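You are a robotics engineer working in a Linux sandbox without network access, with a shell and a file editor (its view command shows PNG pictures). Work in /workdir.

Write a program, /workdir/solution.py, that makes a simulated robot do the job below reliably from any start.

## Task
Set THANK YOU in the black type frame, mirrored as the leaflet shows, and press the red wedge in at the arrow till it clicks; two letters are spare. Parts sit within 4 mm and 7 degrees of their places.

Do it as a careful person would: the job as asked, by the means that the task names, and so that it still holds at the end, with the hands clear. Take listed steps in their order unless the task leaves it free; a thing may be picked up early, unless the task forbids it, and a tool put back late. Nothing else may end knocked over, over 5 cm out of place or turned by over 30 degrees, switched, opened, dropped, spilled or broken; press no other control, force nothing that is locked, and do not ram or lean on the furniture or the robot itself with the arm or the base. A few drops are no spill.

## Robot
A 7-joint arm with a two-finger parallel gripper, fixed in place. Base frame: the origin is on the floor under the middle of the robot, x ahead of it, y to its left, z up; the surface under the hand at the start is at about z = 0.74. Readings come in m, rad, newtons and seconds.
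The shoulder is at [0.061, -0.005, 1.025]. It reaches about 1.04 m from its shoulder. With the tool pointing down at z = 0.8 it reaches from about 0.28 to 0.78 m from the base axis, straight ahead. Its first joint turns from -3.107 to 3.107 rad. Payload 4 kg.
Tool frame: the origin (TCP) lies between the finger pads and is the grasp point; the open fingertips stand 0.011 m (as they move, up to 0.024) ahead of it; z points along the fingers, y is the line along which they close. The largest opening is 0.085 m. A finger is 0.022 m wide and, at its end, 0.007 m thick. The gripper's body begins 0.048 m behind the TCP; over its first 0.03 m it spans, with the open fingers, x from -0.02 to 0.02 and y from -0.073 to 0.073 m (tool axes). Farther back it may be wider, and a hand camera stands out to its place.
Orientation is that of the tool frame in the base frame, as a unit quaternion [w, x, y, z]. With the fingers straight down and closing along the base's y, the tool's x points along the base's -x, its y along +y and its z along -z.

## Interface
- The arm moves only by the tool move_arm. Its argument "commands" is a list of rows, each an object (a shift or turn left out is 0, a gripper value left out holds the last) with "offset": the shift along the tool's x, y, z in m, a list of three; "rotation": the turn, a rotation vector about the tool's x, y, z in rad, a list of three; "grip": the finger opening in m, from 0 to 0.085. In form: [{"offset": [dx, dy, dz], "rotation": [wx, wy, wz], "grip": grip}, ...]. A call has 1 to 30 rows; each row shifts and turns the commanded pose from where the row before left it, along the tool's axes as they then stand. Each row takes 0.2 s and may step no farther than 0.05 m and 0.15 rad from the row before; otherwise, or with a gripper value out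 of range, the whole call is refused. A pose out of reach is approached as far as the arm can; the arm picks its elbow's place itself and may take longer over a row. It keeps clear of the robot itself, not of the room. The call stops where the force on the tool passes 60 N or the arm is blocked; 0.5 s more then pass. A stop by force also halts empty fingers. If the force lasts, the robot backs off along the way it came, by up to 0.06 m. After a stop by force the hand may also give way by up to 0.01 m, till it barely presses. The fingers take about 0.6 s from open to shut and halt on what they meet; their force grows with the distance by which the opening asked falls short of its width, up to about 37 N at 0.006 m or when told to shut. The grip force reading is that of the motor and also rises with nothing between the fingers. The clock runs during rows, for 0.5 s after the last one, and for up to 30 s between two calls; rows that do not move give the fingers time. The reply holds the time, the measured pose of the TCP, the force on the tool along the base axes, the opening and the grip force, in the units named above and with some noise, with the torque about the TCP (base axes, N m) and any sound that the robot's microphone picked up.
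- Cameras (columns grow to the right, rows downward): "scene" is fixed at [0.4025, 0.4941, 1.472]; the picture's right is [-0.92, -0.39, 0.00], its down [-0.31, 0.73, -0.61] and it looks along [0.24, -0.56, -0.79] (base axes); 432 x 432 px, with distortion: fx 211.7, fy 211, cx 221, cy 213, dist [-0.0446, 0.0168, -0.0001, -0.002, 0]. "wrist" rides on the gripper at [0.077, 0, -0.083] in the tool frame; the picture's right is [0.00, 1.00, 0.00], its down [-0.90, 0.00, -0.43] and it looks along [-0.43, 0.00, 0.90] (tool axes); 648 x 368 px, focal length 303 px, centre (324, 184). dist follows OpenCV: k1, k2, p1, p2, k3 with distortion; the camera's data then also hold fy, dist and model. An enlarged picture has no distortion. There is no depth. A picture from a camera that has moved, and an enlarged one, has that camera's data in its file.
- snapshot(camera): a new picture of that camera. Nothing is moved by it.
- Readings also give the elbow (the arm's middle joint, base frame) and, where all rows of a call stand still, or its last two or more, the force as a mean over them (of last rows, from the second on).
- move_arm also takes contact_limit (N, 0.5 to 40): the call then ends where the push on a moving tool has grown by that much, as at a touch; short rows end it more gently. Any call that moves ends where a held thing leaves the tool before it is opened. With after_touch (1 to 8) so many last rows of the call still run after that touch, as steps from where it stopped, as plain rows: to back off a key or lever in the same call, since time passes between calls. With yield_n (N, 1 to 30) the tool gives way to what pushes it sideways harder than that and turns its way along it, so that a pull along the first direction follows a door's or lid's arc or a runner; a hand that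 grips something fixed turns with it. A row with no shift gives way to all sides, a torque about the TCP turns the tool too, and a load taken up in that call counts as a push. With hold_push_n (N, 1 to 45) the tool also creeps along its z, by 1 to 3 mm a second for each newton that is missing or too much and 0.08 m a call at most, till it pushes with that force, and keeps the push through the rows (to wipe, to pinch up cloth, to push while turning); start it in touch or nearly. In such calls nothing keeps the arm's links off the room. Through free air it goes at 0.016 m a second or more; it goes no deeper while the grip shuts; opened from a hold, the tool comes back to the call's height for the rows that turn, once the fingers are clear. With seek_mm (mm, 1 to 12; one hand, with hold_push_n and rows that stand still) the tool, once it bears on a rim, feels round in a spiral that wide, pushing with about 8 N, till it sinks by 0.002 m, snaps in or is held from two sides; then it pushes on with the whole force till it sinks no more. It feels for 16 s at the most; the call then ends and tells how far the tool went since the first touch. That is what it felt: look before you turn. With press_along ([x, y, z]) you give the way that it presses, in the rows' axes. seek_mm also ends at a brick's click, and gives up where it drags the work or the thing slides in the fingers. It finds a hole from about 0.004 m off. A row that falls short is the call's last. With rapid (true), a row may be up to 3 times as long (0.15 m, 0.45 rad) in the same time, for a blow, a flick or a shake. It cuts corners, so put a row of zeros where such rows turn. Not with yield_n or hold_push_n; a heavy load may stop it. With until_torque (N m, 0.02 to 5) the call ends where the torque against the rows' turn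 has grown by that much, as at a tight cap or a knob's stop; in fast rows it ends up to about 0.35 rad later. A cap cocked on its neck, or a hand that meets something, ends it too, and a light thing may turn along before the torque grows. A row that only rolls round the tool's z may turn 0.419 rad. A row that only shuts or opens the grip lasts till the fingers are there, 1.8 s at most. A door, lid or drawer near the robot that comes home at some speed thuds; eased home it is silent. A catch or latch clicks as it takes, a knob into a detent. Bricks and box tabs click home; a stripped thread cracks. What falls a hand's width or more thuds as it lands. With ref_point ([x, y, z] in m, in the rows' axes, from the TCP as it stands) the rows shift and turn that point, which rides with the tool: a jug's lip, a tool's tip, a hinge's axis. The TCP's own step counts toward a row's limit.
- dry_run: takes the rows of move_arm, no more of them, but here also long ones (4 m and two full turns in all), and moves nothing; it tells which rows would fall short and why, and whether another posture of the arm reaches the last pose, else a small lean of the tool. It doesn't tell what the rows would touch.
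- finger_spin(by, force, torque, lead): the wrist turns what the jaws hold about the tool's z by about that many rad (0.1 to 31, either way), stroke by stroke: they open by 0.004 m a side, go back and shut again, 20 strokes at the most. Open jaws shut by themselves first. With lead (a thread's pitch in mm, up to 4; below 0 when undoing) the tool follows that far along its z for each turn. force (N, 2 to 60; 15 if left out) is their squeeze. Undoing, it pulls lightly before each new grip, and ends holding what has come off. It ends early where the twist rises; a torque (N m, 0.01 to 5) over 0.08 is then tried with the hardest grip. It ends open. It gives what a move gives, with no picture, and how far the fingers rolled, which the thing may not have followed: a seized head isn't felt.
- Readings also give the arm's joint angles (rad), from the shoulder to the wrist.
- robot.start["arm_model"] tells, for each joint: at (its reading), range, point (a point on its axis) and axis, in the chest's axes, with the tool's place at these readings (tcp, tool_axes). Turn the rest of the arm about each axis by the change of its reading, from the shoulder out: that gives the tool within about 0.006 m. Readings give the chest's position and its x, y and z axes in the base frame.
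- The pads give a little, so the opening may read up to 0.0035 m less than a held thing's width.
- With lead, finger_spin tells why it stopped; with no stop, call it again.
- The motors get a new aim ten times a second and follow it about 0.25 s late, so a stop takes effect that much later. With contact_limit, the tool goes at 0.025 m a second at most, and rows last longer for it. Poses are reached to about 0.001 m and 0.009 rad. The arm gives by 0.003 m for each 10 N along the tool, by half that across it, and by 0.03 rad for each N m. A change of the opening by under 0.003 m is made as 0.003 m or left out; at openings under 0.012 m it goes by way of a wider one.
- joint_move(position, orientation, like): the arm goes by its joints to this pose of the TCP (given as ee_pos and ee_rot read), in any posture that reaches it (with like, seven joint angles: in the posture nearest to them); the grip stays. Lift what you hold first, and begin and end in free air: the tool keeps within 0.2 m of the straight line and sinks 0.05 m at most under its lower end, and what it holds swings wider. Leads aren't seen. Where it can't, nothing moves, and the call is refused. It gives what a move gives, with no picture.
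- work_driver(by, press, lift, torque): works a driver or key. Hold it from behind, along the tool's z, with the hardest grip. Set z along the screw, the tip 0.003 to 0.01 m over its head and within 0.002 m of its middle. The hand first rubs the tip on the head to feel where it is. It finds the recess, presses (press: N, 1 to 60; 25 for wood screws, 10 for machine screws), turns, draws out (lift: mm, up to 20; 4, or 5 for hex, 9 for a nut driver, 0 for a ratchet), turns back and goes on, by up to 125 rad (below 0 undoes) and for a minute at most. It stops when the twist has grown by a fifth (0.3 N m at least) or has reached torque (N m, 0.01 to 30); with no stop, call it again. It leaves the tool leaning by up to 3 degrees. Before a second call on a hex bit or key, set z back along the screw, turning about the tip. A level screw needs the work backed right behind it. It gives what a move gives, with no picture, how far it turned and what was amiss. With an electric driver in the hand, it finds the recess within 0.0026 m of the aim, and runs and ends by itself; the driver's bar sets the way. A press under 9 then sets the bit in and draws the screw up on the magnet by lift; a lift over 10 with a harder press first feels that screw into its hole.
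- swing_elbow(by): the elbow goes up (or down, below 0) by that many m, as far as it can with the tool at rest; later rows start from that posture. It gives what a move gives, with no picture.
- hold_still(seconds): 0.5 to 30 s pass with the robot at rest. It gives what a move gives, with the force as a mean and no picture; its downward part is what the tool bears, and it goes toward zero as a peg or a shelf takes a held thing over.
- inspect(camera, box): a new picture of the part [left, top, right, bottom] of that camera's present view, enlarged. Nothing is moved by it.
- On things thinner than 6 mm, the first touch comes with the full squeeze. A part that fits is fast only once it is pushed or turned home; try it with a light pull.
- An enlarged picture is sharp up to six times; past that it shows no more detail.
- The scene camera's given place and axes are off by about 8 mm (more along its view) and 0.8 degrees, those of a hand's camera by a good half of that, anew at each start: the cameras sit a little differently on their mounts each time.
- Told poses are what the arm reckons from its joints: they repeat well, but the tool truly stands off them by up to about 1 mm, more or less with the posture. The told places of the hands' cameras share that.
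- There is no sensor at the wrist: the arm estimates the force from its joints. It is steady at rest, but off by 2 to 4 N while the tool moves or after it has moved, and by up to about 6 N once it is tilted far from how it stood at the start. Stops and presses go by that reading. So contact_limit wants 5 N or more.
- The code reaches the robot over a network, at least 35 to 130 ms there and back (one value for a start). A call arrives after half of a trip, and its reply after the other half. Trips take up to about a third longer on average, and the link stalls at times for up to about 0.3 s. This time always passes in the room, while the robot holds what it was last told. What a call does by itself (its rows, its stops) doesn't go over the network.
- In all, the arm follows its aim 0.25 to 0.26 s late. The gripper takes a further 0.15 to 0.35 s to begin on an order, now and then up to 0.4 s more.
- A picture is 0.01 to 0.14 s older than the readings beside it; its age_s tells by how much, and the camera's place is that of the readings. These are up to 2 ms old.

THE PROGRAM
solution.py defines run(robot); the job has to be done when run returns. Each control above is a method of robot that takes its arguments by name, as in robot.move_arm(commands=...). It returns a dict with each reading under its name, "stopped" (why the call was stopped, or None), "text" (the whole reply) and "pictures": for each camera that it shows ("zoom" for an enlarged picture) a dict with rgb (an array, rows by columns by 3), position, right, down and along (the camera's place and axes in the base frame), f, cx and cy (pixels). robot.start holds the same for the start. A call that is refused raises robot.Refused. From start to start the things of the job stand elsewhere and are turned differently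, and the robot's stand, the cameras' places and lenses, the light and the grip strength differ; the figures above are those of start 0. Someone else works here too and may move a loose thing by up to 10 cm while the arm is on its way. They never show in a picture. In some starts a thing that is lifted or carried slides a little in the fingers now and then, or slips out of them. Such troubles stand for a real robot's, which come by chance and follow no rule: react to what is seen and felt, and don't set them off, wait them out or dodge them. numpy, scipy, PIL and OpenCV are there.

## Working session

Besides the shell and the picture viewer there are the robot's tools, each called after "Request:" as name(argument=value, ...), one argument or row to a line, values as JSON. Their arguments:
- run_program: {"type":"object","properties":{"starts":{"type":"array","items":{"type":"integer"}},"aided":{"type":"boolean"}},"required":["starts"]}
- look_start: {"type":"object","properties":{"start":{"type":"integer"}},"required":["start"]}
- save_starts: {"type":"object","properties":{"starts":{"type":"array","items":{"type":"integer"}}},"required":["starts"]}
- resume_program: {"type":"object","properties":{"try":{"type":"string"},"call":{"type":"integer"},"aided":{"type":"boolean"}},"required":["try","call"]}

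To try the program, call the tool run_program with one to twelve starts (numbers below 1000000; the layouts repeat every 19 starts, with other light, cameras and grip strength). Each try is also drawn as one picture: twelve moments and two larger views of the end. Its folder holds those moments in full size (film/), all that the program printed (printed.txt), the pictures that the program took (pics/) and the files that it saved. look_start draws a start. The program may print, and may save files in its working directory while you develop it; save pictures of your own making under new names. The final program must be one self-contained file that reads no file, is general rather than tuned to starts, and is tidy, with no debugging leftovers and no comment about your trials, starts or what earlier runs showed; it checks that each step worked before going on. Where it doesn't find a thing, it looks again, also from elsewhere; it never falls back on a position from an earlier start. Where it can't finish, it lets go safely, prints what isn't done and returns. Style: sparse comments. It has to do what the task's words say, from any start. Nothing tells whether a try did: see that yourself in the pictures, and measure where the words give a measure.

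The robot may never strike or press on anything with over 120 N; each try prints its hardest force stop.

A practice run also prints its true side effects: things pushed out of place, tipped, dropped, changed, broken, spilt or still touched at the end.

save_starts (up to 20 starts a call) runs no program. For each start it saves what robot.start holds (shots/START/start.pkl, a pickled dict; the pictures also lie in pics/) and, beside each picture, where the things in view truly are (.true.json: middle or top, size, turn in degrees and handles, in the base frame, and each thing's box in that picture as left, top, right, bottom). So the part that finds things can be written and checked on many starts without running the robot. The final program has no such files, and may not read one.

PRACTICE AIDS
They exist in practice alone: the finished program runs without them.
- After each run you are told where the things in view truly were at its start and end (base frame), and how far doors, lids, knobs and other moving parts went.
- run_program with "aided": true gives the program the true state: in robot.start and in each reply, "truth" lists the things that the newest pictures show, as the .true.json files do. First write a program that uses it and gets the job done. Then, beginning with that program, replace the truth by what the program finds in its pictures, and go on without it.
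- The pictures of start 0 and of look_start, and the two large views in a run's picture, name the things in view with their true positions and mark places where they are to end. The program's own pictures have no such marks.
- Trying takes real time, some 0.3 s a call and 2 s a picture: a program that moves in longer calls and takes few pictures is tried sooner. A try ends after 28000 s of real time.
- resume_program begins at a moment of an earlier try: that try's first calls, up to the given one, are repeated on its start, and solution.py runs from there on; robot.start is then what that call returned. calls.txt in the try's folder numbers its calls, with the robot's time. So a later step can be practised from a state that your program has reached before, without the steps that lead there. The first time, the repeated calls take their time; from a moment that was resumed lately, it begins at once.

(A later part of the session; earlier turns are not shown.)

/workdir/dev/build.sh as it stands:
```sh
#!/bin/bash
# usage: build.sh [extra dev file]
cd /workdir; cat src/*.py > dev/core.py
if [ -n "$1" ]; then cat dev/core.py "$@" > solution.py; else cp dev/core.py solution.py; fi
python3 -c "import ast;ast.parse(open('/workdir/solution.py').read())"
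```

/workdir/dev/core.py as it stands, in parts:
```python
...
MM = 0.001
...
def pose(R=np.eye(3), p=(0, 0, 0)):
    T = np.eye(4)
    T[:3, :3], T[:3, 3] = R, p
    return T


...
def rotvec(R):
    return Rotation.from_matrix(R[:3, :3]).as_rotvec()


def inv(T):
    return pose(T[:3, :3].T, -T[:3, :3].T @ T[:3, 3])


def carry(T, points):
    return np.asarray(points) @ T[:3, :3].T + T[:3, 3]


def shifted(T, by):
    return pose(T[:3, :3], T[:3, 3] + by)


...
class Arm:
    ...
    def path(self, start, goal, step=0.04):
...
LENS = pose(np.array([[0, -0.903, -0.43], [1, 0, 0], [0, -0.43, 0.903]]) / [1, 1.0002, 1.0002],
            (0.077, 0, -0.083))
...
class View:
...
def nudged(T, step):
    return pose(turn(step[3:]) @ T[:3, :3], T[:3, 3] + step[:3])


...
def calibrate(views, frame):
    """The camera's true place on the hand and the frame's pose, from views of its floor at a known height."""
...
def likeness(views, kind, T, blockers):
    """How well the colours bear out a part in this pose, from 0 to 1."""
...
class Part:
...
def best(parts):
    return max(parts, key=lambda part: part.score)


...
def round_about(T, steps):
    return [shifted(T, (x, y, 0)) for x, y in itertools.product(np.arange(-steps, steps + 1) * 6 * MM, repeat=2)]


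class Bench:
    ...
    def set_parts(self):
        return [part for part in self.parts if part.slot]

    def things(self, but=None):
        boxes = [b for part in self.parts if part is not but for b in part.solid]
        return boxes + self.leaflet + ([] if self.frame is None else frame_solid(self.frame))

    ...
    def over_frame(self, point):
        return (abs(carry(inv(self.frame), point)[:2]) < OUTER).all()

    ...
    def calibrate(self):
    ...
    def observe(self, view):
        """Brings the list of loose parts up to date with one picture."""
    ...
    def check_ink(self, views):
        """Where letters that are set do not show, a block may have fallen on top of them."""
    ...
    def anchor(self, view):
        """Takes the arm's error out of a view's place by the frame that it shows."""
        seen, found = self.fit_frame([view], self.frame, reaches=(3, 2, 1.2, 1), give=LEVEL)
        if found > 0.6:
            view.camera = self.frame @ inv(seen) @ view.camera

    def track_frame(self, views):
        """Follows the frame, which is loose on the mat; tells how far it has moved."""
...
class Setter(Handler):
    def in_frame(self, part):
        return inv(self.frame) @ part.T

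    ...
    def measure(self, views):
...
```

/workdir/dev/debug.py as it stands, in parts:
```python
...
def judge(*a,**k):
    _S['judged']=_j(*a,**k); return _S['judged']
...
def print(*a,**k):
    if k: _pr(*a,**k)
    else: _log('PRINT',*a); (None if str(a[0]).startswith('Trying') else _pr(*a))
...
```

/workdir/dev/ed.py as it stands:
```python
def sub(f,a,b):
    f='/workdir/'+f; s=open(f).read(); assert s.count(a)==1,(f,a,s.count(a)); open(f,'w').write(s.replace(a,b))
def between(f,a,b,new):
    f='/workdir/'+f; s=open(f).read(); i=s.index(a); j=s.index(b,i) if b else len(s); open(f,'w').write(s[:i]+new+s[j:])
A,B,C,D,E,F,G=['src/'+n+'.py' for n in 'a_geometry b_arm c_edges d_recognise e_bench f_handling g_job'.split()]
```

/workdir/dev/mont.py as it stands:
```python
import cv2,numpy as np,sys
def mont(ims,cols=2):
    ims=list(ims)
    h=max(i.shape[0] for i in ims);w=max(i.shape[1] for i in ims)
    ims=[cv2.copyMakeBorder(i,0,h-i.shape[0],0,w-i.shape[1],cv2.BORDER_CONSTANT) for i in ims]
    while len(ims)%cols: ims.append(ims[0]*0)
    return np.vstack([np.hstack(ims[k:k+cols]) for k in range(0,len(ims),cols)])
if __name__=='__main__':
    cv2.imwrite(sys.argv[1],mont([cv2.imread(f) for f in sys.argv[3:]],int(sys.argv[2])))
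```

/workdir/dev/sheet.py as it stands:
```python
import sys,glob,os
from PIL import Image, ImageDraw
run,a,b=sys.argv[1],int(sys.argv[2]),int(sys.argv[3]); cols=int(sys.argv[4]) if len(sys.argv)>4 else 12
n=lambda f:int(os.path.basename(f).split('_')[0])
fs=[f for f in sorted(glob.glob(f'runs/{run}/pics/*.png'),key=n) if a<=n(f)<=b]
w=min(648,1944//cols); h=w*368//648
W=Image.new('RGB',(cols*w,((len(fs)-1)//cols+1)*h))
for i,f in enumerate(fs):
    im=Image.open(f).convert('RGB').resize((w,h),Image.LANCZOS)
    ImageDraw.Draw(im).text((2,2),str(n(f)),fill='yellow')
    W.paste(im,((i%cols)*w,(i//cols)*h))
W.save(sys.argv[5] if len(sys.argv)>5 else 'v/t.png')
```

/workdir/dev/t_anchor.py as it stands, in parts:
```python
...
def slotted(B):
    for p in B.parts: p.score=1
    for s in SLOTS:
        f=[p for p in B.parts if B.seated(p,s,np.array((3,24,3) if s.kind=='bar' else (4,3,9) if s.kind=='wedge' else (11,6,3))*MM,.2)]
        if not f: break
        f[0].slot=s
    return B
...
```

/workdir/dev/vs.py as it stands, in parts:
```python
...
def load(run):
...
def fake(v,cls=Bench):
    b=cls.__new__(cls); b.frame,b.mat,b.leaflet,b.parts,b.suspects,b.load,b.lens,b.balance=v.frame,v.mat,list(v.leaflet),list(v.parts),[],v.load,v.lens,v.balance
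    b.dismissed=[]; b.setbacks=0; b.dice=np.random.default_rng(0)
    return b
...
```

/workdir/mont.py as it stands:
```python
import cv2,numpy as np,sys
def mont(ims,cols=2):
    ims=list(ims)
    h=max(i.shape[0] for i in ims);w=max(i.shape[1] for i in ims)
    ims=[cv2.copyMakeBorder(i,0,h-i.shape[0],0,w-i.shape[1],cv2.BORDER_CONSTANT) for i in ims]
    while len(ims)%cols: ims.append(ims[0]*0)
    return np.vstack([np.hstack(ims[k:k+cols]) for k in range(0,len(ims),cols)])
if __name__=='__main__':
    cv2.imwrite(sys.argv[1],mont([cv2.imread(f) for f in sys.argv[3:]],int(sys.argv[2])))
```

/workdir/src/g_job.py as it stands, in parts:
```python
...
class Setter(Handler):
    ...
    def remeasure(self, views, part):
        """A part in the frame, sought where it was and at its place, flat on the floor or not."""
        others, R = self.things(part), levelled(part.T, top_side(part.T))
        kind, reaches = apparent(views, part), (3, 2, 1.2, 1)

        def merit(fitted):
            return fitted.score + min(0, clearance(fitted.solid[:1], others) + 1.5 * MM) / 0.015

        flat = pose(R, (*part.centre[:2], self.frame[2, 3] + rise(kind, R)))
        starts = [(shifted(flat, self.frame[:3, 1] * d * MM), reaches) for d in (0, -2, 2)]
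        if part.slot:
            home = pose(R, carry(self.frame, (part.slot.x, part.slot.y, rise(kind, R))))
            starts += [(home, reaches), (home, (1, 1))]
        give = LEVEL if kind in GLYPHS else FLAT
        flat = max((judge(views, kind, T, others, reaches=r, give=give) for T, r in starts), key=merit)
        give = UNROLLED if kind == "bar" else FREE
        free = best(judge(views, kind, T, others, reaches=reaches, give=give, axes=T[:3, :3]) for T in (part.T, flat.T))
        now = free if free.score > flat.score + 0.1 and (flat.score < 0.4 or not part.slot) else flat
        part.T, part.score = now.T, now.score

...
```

View /workdir/v/a.png

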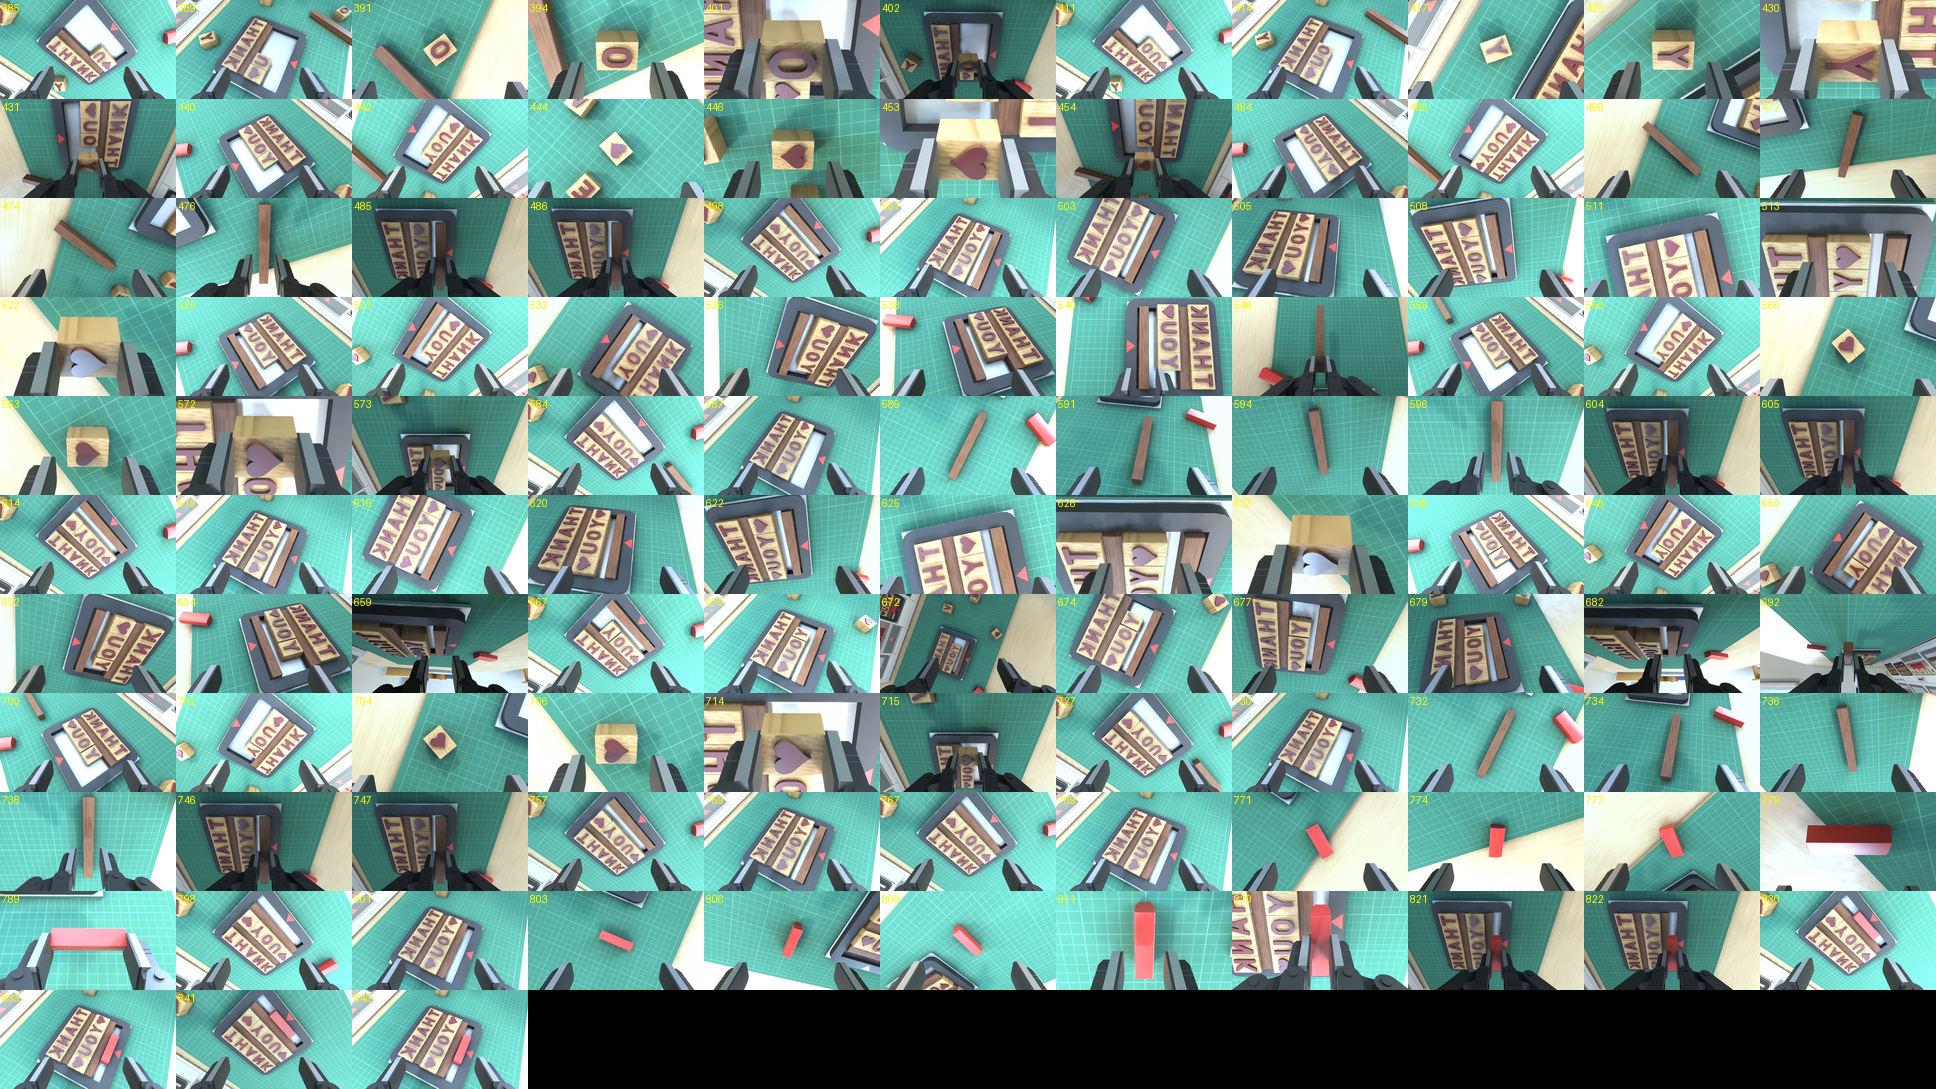

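View /workdir/v/b.png

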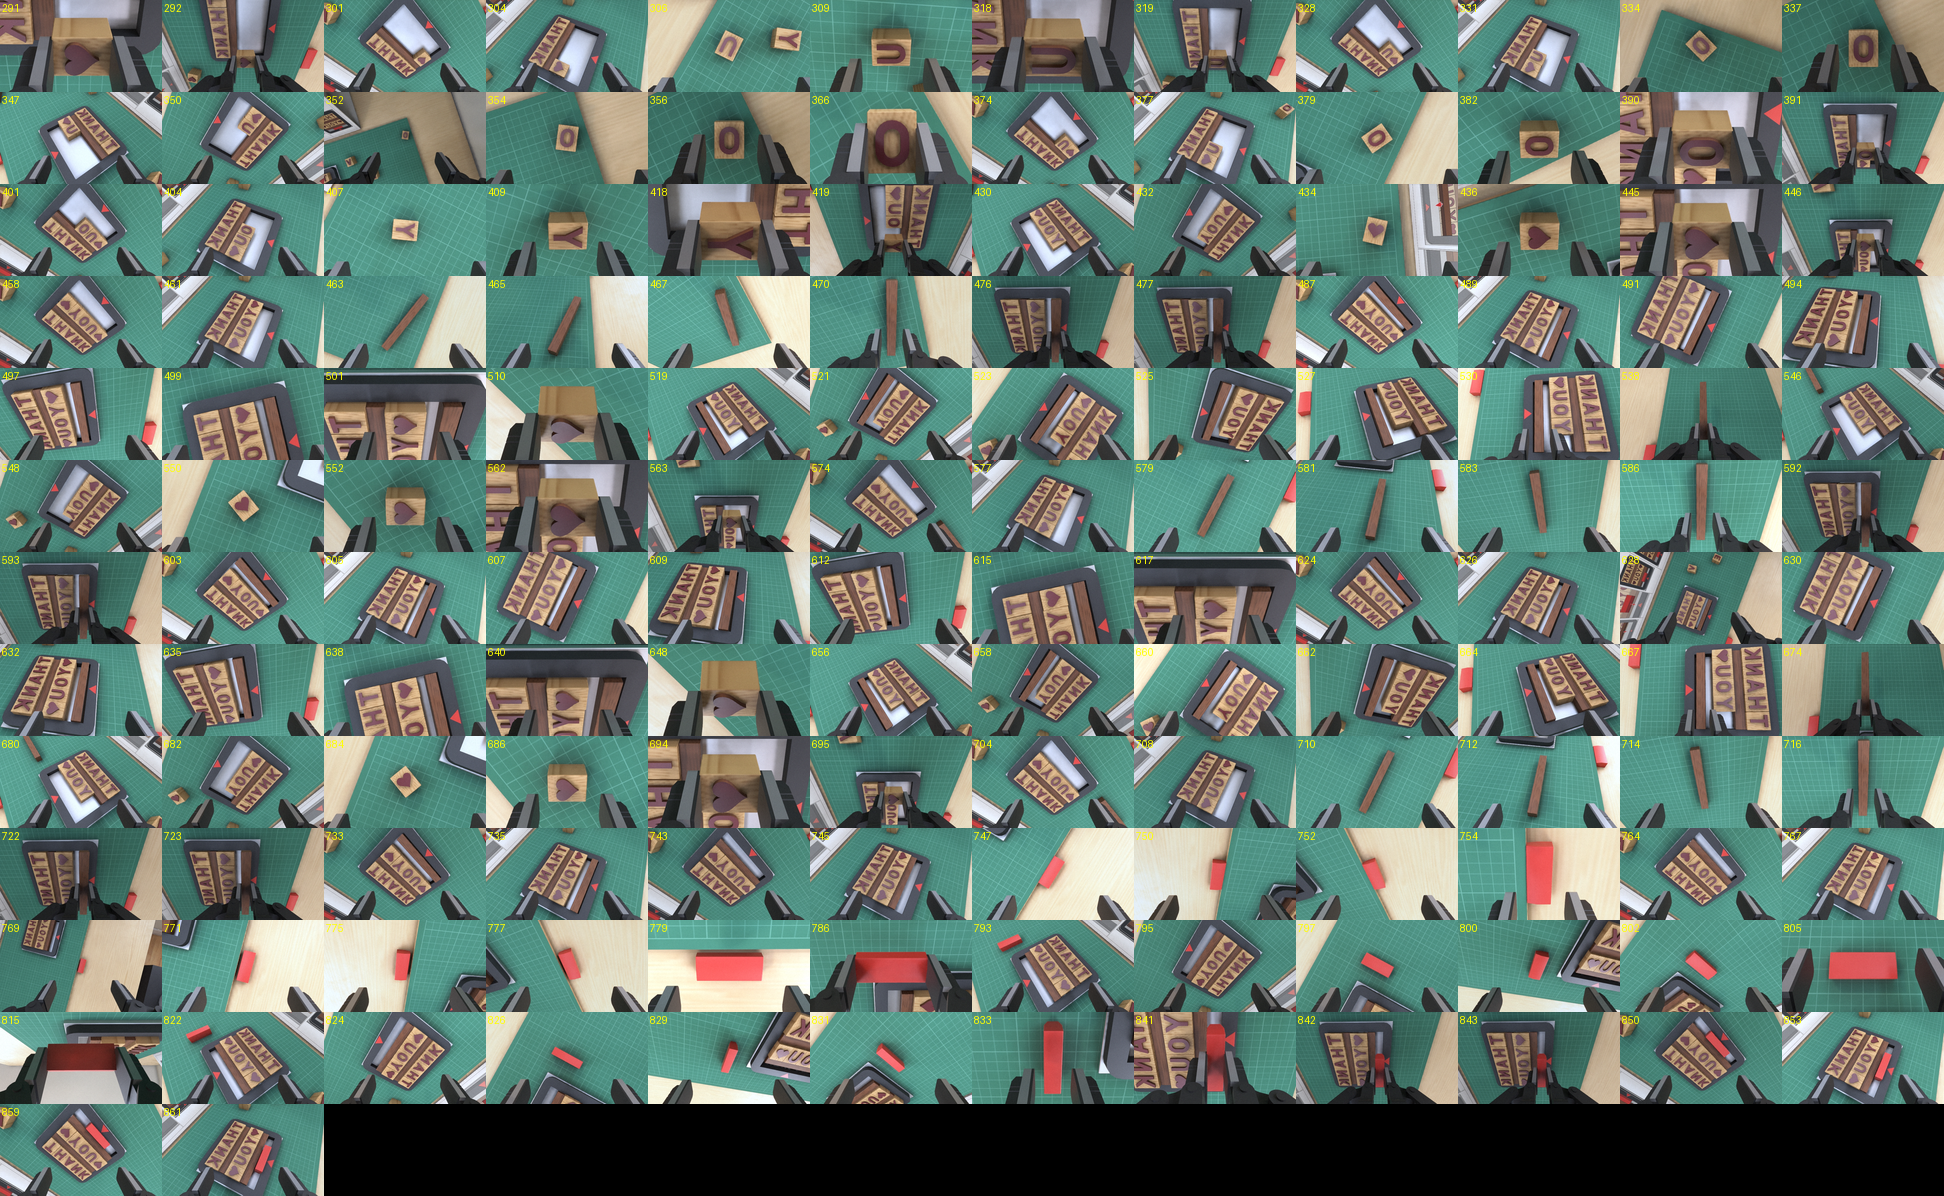

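```bash
cd /workdir && python3 dev/sheet.py 042_start200 476 501 3 v/a.png; python3 dev/sheet.py 042_start206 485 513 3 v/b.png; grep -h -A14 "take bar" runs/043_start20{0,6}/log.txt | grep -E "tip|review|take|!!" | cut -c1-170
```

```text
[224] take bar@[ 475.06 -369.11  758.02] top[0 0 1] yaw115 tilt0 s0.73 ang [-65.   0.  -0.] w14 o25 gap14.1 strain0.00 (0.3s)
[230]      tip [ 2.72 -5.24 22.51] err [-1.05 -0.16 -0.2 ] F [0.41 1.4  1.2 ]
[231]      tip [-1.54 -5.73 23.43] err [ 1.55 -0.65  0.7 ] F [4.   0.68 1.1 ]
[232]      tip [-0.61 -5.44 13.11] err [ 0.31 -0.36  0.4 ] F [2.2  0.69 1.9 ]
[240] review K | N | A | H | T | ba d(0.2 -20.5 -0.0) a0 s0.81 (2.1s)
[245]      tip [  0.09 -23.1   12.18] err [-0.01  0.05 -0.12] F [ 1.6 -1.1 -1. ]
[246]      tip [ 0.71  1.87 12.19] err [ 0.64 -1.43 -0.12] F [ 1.29 -4.3   0.4 ]
[251] review K | N | A | H | T | ba (3.3s)
[262] take heart@[739.57  -6.15 760.02] top[0 0 1] yaw-18 tilt0 s0.86 ang [-18.  -0.  -0.] w30 o41 gap30.1 strain0.35 (0.2s)
[269]      tip [-44.78  -9.74  18.16] err [-0.13  0.22 -0.31] F [ 2.1 -0.2  0.2]
[270]      tip [-48.51  -9.27  18.56] err [1.37 0.63 0.09] F [ 5.5  -0.21 -0.4 ]
[271]      tip [-48.57  -7.2   17.06] err [ 0.08 -0.17  0.09] F [ 3.79 -3.71  1.5 ]
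[414] take bar@[501.52 156.46 758.02] top[0 0 1] yaw-107 tilt0 s0.73 ang [-107.    0.   -0.] w14 o25 gap14.1 strain0.03 (0.8s)
[420]      tip [  4.17 -41.62  18.16] err [ 0.51 -0.16 -0.84] F [ 0.9  0.1 -0.1]
[421]      tip [ -0.86 -41.66  18.55] err [ 2.51 -0.23 -0.44] F [ 3.3  -0.12 -1.9 ]
[422]      tip [ -0.59 -41.86  14.59] err [ 0.73 -0.44 -0.93] F [ 2.1   0.29 -1.1 ]
[428] review K | N | A | H | T | ba | he | U | O | Y | he | ba d(-0.1 -12.1 -0.0) a0 s0.88 (5.9s)
[433]      tip [ -0.07 -58.78  12.27] err [-0.13 -0.74 -0.03] F [0.3 0.2 0.4]
[434]      tip [  0.01 -41.95  13.07] err [-0.09 -1.43  0.77] F [ 1.09 -5.9   2.3 ]
[439] review K | N | A | H | T | ba | he | U | O | Y | he | ba (5.0s)
[454]   !! move_arm stopped in row 5: the held thing left the tool; th [] [0.4405, -0.0532, 0.7778] [-1.0, -0.8, 0.3]
[454]   EXC take 'the fingers missed wedge') [0. 0. 0.] [-1.0, -0.8, 0.3] 12.8 1.1
[460] review K | N | A | H | T | ba d(0.0 1.2 0.0) a0 s0.80 | he | U | O | Y | he | ba (3.8s)
[226] take bar@[475.76 111.84 757.02] top[0 0 1] yaw148 tilt0 s0.49 ang [149.   0.  -0.] w14 o25 gap14.1 strain0.17 (0.2s)
[233]      tip [ 4.65 -5.27 19.25] err [ 0.51 -0.31 -0.27] F [-0.6 -0.5  1.4]
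[234]      tip [-0.74 -5.63 18.96] err [ 2.01 -0.7  -0.57] F [ 3.4 -0.7  0.2]
[235]      tip [-0.41 -5.4   9.59] err [ 0.39 -0.4   0.08] F [ 2.3  0.8 -0.1]
[242] review K | N | A | H | T | ba d(-0.6 -20.0 -0.0) a0 s0.80 (4.1s)
[245]      tip [ -0.16 -21.87  12.37] err [-0.05  0.22  0.07] F [-0.5  1.1  0.1]
[246]      tip [-0.3   1.96 12.57] err [-0.2  -1.51  0.27] F [-0.01 -2.4   1.2 ]
[251] review K | N | A | H | T | ba (4.1s)
[260] take heart@[746.37  53.06 759.02] top[0 0 1] yaw164 tilt0 s0.90 ang [-16.  -0.   0.] w30 o41 gap30.1 strain0.49 (0.2s)
[266]      tip [-44.45  -9.09  18.84] err [0.45 0.85 0.08] F [-0.1 -1.5  1.4]
[267]      tip [-48.89  -9.9   18.84] err [ 1.24 -0.04  0.08] F [0.8 0.5 1.2]
[268]      tip [-48.54  -7.3   16.84] err [ 0.35 -0.24 -0.42] F [ 0.29 -2.    1.7 ]
[274] review K | N | A | H | T | ba | he (4.2s)
[416] take bar@[ 500.3  -264.18  757.03] top[0 0 1] yaw158 tilt0 s0.60 ang [-22.   0.  -0.] w14 o25 gap14.1 strain0.00 (0.4s)
[423]      tip [  3.29 -42.    20.53] err [-0.47 -0.61  0.23] F [ 1.2  0.7 -1.1]
[424]      tip [ -0.47 -41.89  21.24] err [ 2.64 -0.5   0.93] F [ 3.8   0.19 -0.2 ]
[425]      tip [ -0.06 -41.7   16.56] err [ 0.86 -0.2   0.75] F [ 2.3  0.2 -1.2]
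[433] review K | N | A | H | T | ba | he | U | O | Y | he | ba d(0.3 -13.4 -0.0) a0 s0.85 (4.4s)
[438]      tip [  0.53 -59.99  11.84] err [ 0.57 -0.23 -0.46] F [ 1.2 -1.2 -1.4]
[439]      tip [  0.51 -41.82  12.74] err [ 0.52 -1.19  0.44] F [-0.31 -2.2   0.7 ]
[444] review K | N | A | H | T | ba | he | U | O | Y | he | ba (3.3s)
[459] take wedge@[465.07 -33.24 756.03] top[0 1 0] yaw154 tilt0 s0.65 ang [ 64. -37.  -0.] w56 o67 gap56.0 strain0.00 (0.3s)
[474] review K | N | A | H | T | ba | he | U | O | Y | he | ba (5.0s)
[489] take wedge@[564.6   16.34 760.03] top[0 0 1] yaw-1 tilt0 s0.62 ang [-1.  0. -0.] w14 o25 gap14.1 strain0.00 (0.3s)
```

View /workdir/v/a.png

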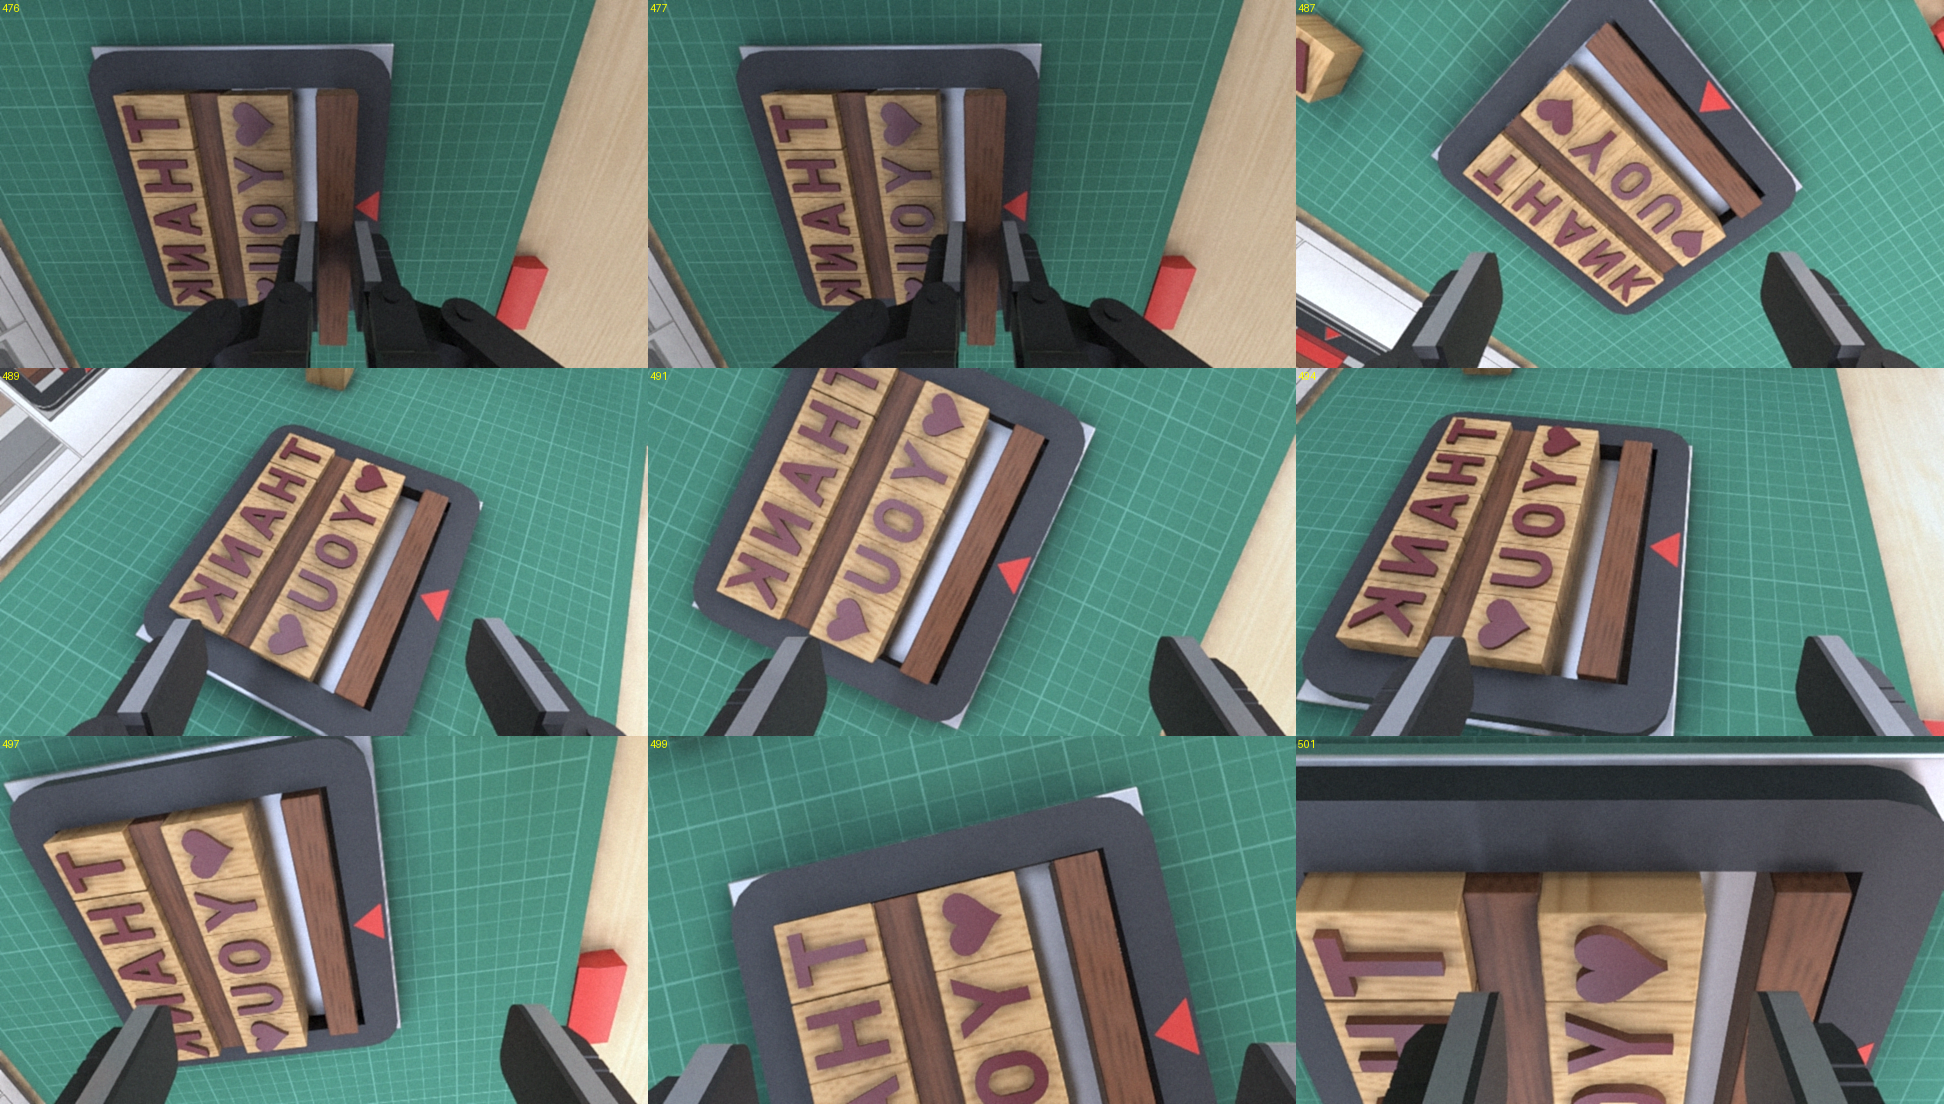

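View /workdir/v/b.png

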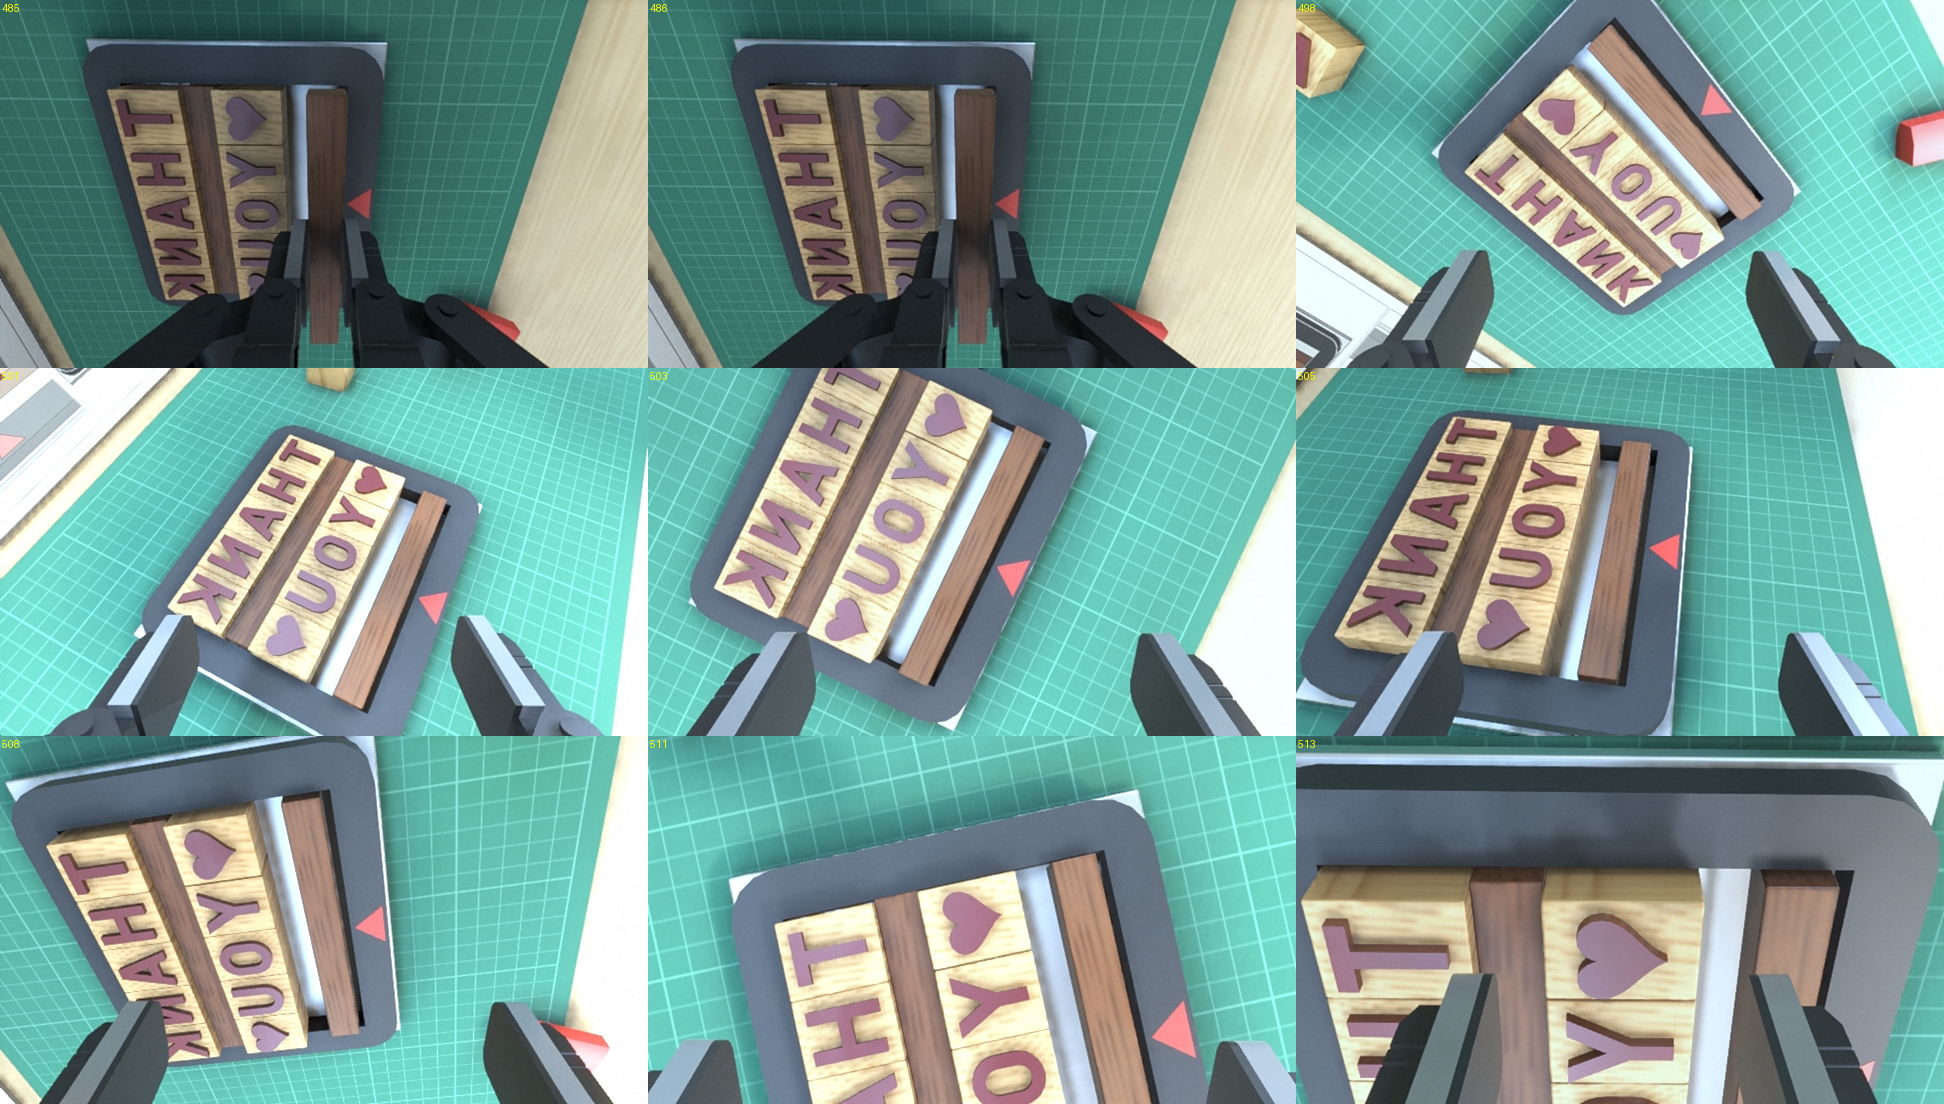

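```bash
cd /workdir/dev && grep -c "STRAY bar" ../runs/030*/log.txt ../runs/043*/log.txt | tr '\n' ' '; cat > t_bar2.py <<'E'
from vs import *
import core,copy,re
from PIL import Image
from t_anchor import slotted
def setup(s):
    V=load(f'043_start{s}')
    n=[int(re.match(r'\[(\d+)',l)[1]) for l in open(f'../runs/043_start{s}/log.txt') if re.search(r'review.*he \| ba d\(.* -1\d',l)][0]
    return V[n]
def pic(s,n,ref,lens,gap=0.085):
    f=glob.glob(f'/workdir/runs/042_start{s}/pics/{n:03d}_*.json')[0]
    j=json.load(open(f)); j['rgb']=np.array(Image.open(f[:-4]+'png').convert('RGB'))
    told=pose(Rotation.from_matrix(np.array([j[k] for k in ('right','down','along')]).T).as_matrix(),j['position'])@inv(LENS)
    v=View(j,told,lens,gap,ref.balance); v.n=n; return v
def state(s,ref):
    ns=sorted(int(f.split('/')[-1][:3]) for f in glob.glob(f'/workdir/runs/042_start{s}/pics/0??_wrist.png'))[2:8]
    cv=[pic(s,n,ref,LENS) for n in ns]
    lens,frame,_=min((calibrate(cv,T) for T in round_about(ref.frame,1)),key=lambda r:r[2])
    B=fake(ref,Setter); ch=frame@inv(ref.frame); B.frame=frame; B.lens=lens
    B.parts=[Part(p.kind,ch@p.T,1) for p in ref.parts]
    slotted(B); bar=[p for p in B.parts if p.kind=='bar'][-1]; bar.slot=None
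    return B
if __name__=='__main__':
  for s,pairs in ((200,((487,489),(603,605),(733,735))),(206,((498,501),(614,616),(757,759)))):
    ref=setup(s); B0=state(s,ref); print(s,'prior',B0.in_frame(B0.parts[-1])[:3,3]*1000,B0.parts[-1].kind,np.degrees(rotvec(B0.in_frame(B0.parts[-1]))))
    for ns in pairs:
      for dz,dy in ((0,0),(2,0),(0,1),(0,-1)):
        B=copy.deepcopy(B0); bar=B.parts[-1]; bar.T=shifted(bar.T,np.array([dy,0,dz])*MM)
        views=[pic(s,n,ref,B.lens) for n in ns]
        B.track_frame(views)
        for v in views: B.anchor(v)
        B.measure(views); a=f"{bool(bar.slot)} {B.in_frame(bar)[:3,3]*1000} {np.degrees(rotvec(B.in_frame(bar)))} s{bar.score:.2f} like {likeness(views,'bar',bar.T,B.things(bar)):.2f}"
        k=list(B.parts); B.observe(views[0]); B.check_ink(views)
        print(' ',ns,len(B.set_parts()),a,'new',[(p.kind,B.in_frame(p)[:3,3]*1000) for p in B.parts if p not in k],'gone',[p.kind for p in k if p not in B.parts],[ (round(m,2),carry(inv(B.frame),q)*1000) for m,q in B.suspects if B.over_frame(q)])
E
python3 t_bar2.py
```

```text
../runs/030_start100/log.txt:19 ../runs/030_start101/log.txt:0 ../runs/030_start102/log.txt:0 ../runs/030_start103/log.txt:0 ../runs/030_start104/log.txt:0 ../runs/030_start105/log.txt:0 ../runs/030_start106/log.txt:0 ../runs/030_start107/log.txt:0 ../runs/030_start108/log.txt:0 ../runs/030_start109/log.txt:0 ../runs/030_start110/log.txt:3 ../runs/030_start111/log.txt:0 ../runs/043_start200/log.txt:0 ../runs/043_start204/log.txt:0 ../runs/043_start206/log.txt:0 ../runs/043_start207/log.txt:0 200 prior [ -0.28 -41.86  13.57] bar [ 0.18  0.01 -0.12]
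  (487, 489) 12 True [ -0.36 -41.51   7.99] [ 0.02  0.01 -0.57] s0.90 like 1.00 new [] gone [] []
  (487, 489) 12 True [ -0.36 -41.51   7.99] [ 0.02  0.01 -0.57] s0.90 like 1.00 new [] gone [] []
  (487, 489) 12 True [ -0.3  -41.55   7.99] [ 0.02  0.01 -0.58] s0.89 like 1.00 new [] gone [] []
  (487, 489) 12 True [ -0.36 -41.52   7.99] [ 0.02  0.01 -0.57] s0.90 like 1.00 new [] gone [] []
  (603, 605) 12 True [ -0.28 -41.3    7.99] [ 0.02  0.01 -0.41] s0.92 like 1.00 new [] gone [] []
  (603, 605) 12 True [ -0.28 -41.3    7.99] [ 0.02  0.01 -0.41] s0.92 like 1.00 new [] gone [] []
  (603, 605) 12 True [ -0.19 -41.34   7.99] [ 0.02  0.01 -0.41] s0.90 like 1.00 new [] gone [] []
  (603, 605) 12 True [ -0.28 -41.31   7.99] [ 0.02  0.01 -0.41] s0.91 like 1.00 new [] gone [] []
  (733, 735) 12 True [ -0.24 -42.17   7.99] [0.02 0.01 0.05] s0.90 like 1.00 new [] gone [] []
  (733, 735) 12 True [ -0.24 -42.17   7.99] [0.02 0.01 0.05] s0.90 like 1.00 new [] gone [] []
  (733, 735) 12 True [ -0.15 -42.2    7.99] [0.02 0.01 0.05] s0.90 like 1.00 new [] gone [] []
  (733, 735) 12 True [ -0.24 -42.17   7.99] [0.02 0.01 0.05] s0.90 like 1.00 new [] gone [] []
206 prior [  0.12 -41.7   14.25] bar [ -0.86  -0.02 179.72]
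  (498, 501) 12 True [  0.03 -41.38   7.99] [  -0.02    0.02 -179.78] s0.90 like 1.00 new [] gone [] []
  (498, 501) 12 True [  0.03 -41.39   7.99] [  -0.02    0.02 -179.78] s0.90 like 1.00 new [] gone [] []
  (498, 501) 12 True [  0.13 -41.43   7.99] [  -0.02    0.02 -179.78] s0.89 like 1.00 new [] gone [] []
  (498, 501) 12 True [  0.03 -41.39   7.99] [  -0.02    0.02 -179.78] s0.89 like 1.00 new [] gone [] []
  (614, 616) 12 True [ -0.24 -41.78   7.99] [  -0.02    0.02 -179.75] s0.91 like 1.00 new [] gone [] []
  (614, 616) 12 True [ -0.24 -41.78   7.99] [  -0.02    0.02 -179.74] s0.91 like 1.00 new [] gone [] []
  (614, 616) 12 True [ -0.13 -41.82   7.99] [  -0.02    0.02 -179.74] s0.89 like 1.00 new [] gone [] []
  (614, 616) 12 True [ -0.24 -41.78   7.99] [  -0.02    0.02 -179.75] s0.91 like 1.00 new [] gone [] []
  (757, 759) 12 True [  0.01 -42.35   7.99] [  0.02  -0.02 179.8 ] s0.90 like 1.00 new [] gone [] []
  (757, 759) 12 True [  0.01 -42.35   7.99] [  0.02  -0.02 179.8 ] s0.90 like 1.00 new [] gone [] []
  (757, 759) 12 True [  0.11 -42.39   7.99] [  0.02  -0.02 179.79] s0.91 like 1.00 new [] gone [] []
  (757, 759) 12 True [  0.01 -42.36   7.99] [  0.02  -0.02 179.8 ] s0.90 like 1.00 new [] gone [] []
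```

```bash
cd /workdir/dev && cp core.py core_new.py && cp ../final_candidate_1.py core.py && python3 t_bar2.py | cut -c1-200; cp core_new.py core.py; rm core_new.py
```

```text
200 prior [ -0.28 -41.86  13.57] bar [ 0.18  0.01 -0.12]
  (487, 489) 12 True [ -0.31 -41.56   7.99] [ 0.02  0.01 -0.57] s0.90 like 1.00 new [] gone [] []
  (487, 489) 12 True [ -0.31 -41.56   7.99] [ 0.02  0.01 -0.57] s0.90 like 1.00 new [] gone [] []
  (487, 489) 11 False [  0.02 -41.14   4.57] [ 0.01 -2.15 -0.62] s0.73 like 1.00 new [] gone [] []
  (487, 489) 12 True [ -0.31 -41.56   7.99] [ 0.02  0.01 -0.57] s0.90 like 1.00 new [] gone [] []
  (603, 605) 12 True [ -0.2  -41.35   7.99] [ 0.02  0.01 -0.41] s0.91 like 1.00 new [] gone [] []
  (603, 605) 12 True [ -0.2  -41.35   7.99] [ 0.02  0.01 -0.41] s0.91 like 1.00 new [] gone [] []
  (603, 605) 12 True [ -0.19 -40.93   7.98] [ 0.02  0.01 -0.49] s0.63 like 1.00 new [] gone [] []
  (603, 605) 12 True [ -0.2  -41.35   7.99] [ 0.02  0.01 -0.41] s0.91 like 1.00 new [] gone [] []
  (733, 735) 12 True [ -0.06 -41.87   7.99] [ 0.02  0.01 -0.03] s0.70 like 1.00 new [] gone [] []
  (733, 735) 12 True [ -0.15 -42.21   7.99] [0.02 0.01 0.06] s0.90 like 1.00 new [] gone [] []
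  (733, 735) 12 True [ -0.05 -41.85   7.98] [ 0.02  0.01 -0.01] s0.70 like 1.00 new [] gone [] []
  (733, 735) 12 True [ -0.15 -42.21   7.99] [0.02 0.01 0.06] s0.90 like 1.00 new [] gone [] []
206 prior [  0.12 -41.7   14.25] bar [ -0.86  -0.02 179.72]
  (498, 501) 12 True [  0.18 -41.2    5.83] [   2.46    0.01 -179.9 ] s0.87 like 1.00 new [] gone [] []
  (498, 501) 12 True [  0.12 -41.43   7.99] [  -0.02    0.02 -179.8 ] s0.89 like 1.00 new [] gone [] []
  (498, 501) 11 False [  0.22 -40.95   3.35] [  -0.33    0.02 -179.82] s0.79 like 0.97 new [] gone [] []
  (498, 501) 12 True [  0.12 -41.46   7.99] [  -0.02    0.02 -179.79] s0.90 like 1.00 new [] gone [] []
  (614, 616) 12 True [ -0.19 -41.84   7.99] [  -0.02    0.02 -179.74] s0.91 like 1.00 new [] gone [] []
  (614, 616) 12 True [ -0.19 -41.84   7.99] [  -0.02    0.02 -179.74] s0.91 like 1.00 new [] gone [] []
  (614, 616) 11 False [  1.23 -41.38   3.69] [   2.1     0.01 -179.78] s0.74 like 0.92 new [] gone [] []
  (614, 616) 12 True [ -0.2  -41.84   7.99] [  -0.02    0.02 -179.75] s0.91 like 1.00 new [] gone [] []
  (757, 759) 12 True [  0.07 -42.41   7.99] [  0.02  -0.02 179.79] s0.91 like 1.00 new [] gone [] []
  (757, 759) 12 True [  0.07 -42.41   7.99] [  0.02  -0.02 179.79] s0.91 like 1.00 new [] gone [] []
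  (757, 759) 11 False [  0.09 -41.98   4.95] [ -2.65  -0.01 179.65] s0.78 like 0.99 new [] gone [] []
  (757, 759) 12 True [  0.06 -42.41   7.99] [  0.02  -0.02 179.79] s0.91 like 1.00 new [] gone [] []
```

```bash
cd /workdir && python3 - <<'E'
import sys; sys.path.insert(0,'dev')
from ed import *
sub(G,'''            starts += [(home, reaches), (home, (1, 1))]
''','''            starts += [(home, reaches), (home, (1, 1))]
        else:
            starts += [(shifted(flat, self.frame[:3, 1] * d * MM), (1.2, 1, 1)) for d in (-2, -1, 0, 1, 2)]
''')
sub(G,'''        free = best(judge(views, kind, T, others, reaches=reaches, give=give, axes=T[:3, :3]) for T in (part.T, flat.T))
        now = free if free.score > flat.score + 0.1 and (flat.score < 0.4 or not part.slot) else flat
''','''        free = max((judge(views, kind, T, others, reaches=reaches, give=give, axes=T[:3, :3])
                    for T in (part.T, flat.T)), key=merit)
        now = free if merit(free) > merit(flat) + 0.1 and (flat.score < 0.4 or not part.slot) else flat
''')
E
sed -n '/def remeasure/,/def measure/p' src/g_job.py
dev/build.sh dev/debug.py; cd dev; cat > t_mc.py <<'E'
from vs import *
import copy,t_bar2 as tb,multiprocessing as mp
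def one(a):
    s,pairs=a; ref=tb.setup(s); B0=tb.state(s,ref); rng=np.random.default_rng(1); out=[]
    for ns in pairs:
        bad=0; sc=[]
        for k in range(8):
            B=copy.deepcopy(B0); bar=B.parts[-1]; bar.T=nudged(bar.T,rng.normal(size=6)*[.8*MM,.5*MM,1.5*MM,.005,.005,.008])
            lens=nudged(B.lens,rng.normal(size=6)*([.3*MM]*3+[.001]*3))
            views=[tb.pic(s,n,ref,lens) for n in ns]
            B.track_frame(views)
            for v in views: B.anchor(v)
            B.measure(views); bad+=len(B.set_parts())<12; sc.append(bar.score)
        out.append(f'{s}{ns} bad {bad}/8 min bar score {min(sc):.2f}')
    return out
with mp.Pool(2) as P:
    for r in P.map(one,((200,((487,489),(603,605),(733,735))),(206,((498,501),(614,616),(757,759))),(207,((625,628),(743,745))),(207,((855,857),(969,972)))),1): print(*r,sep='\n')
E
export OMP_NUM_THREADS=1 OPENBLAS_NUM_THREADS=1; echo NEW; timeout 500 python3 t_mc.py
```

```text
    def remeasure(self, views, part):
        """A part in the frame, sought where it was and at its place, flat on the floor or not."""
        others, R = self.things(part), levelled(part.T, top_side(part.T))
        kind, reaches = apparent(views, part), (3, 2, 1.2, 1)

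        def merit(fitted):
            return fitted.score + min(0, clearance(fitted.solid[:1], others) + 1.5 * MM) / 0.015

        flat = pose(R, (*part.centre[:2], self.frame[2, 3] + rise(kind, R)))
        starts = [(shifted(flat, self.frame[:3, 1] * d * MM), reaches) for d in (0, -2, 2)]
        if part.slot:
            home = pose(R, carry(self.frame, (part.slot.x, part.slot.y, rise(kind, R))))
            starts += [(home, reaches), (home, (1, 1))]
        else:
            starts += [(shifted(flat, self.frame[:3, 1] * d * MM), (1.2, 1, 1)) for d in (-2, -1, 0, 1, 2)]
        give = LEVEL if kind in GLYPHS else FLAT
        flat = max((judge(views, kind, T, others, reaches=r, give=give) for T, r in starts), key=merit)
        give = UNROLLED if kind == "bar" else FREE
        free = max((judge(views, kind, T, others, reaches=reaches, give=give, axes=T[:3, :3])
                    for T in (part.T, flat.T)), key=merit)
        now = free if merit(free) > merit(flat) + 0.1 and (flat.score < 0.4 or not part.slot) else flat
        part.T, part.score = now.T, now.score

    def measure(self, views):
NEW
200(487, 489) bad 0/8 min bar score 0.89
200(603, 605) bad 0/8 min bar score 0.66
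200(733, 735) bad 0/8 min bar score 0.89
206(498, 501) bad 0/8 min bar score 0.88
206(614, 616) bad 0/8 min bar score 0.57
206(757, 759) bad 0/8 min bar score 0.89
207(625, 628) bad 0/8 min bar score 0.87
207(743, 745) bad 1/8 min bar score 0.51
207(855, 857) bad 0/8 min bar score 0.90
207(969, 972) bad 0/8 min bar score 0.70
```

```bash
cd /workdir/dev; export OMP_NUM_THREADS=1 OPENBLAS_NUM_THREADS=1; cp ../final_candidate_1.py core.py; echo OLD; timeout 500 python3 t_mc.py; cd ..; dev/build.sh dev/debug.py
```

```text
OLD
200(487, 489) bad 1/8 min bar score 0.61
200(603, 605) bad 1/8 min bar score 0.46
200(733, 735) bad 0/8 min bar score 0.47
206(498, 501) bad 4/8 min bar score 0.74
206(614, 616) bad 3/8 min bar score 0.48
206(757, 759) bad 0/8 min bar score 0.48
207(625, 628) bad 3/8 min bar score 0.52
207(743, 745) bad 5/8 min bar score 0.50
207(855, 857) bad 3/8 min bar score 0.52
207(969, 972) bad 1/8 min bar score 0.53
```

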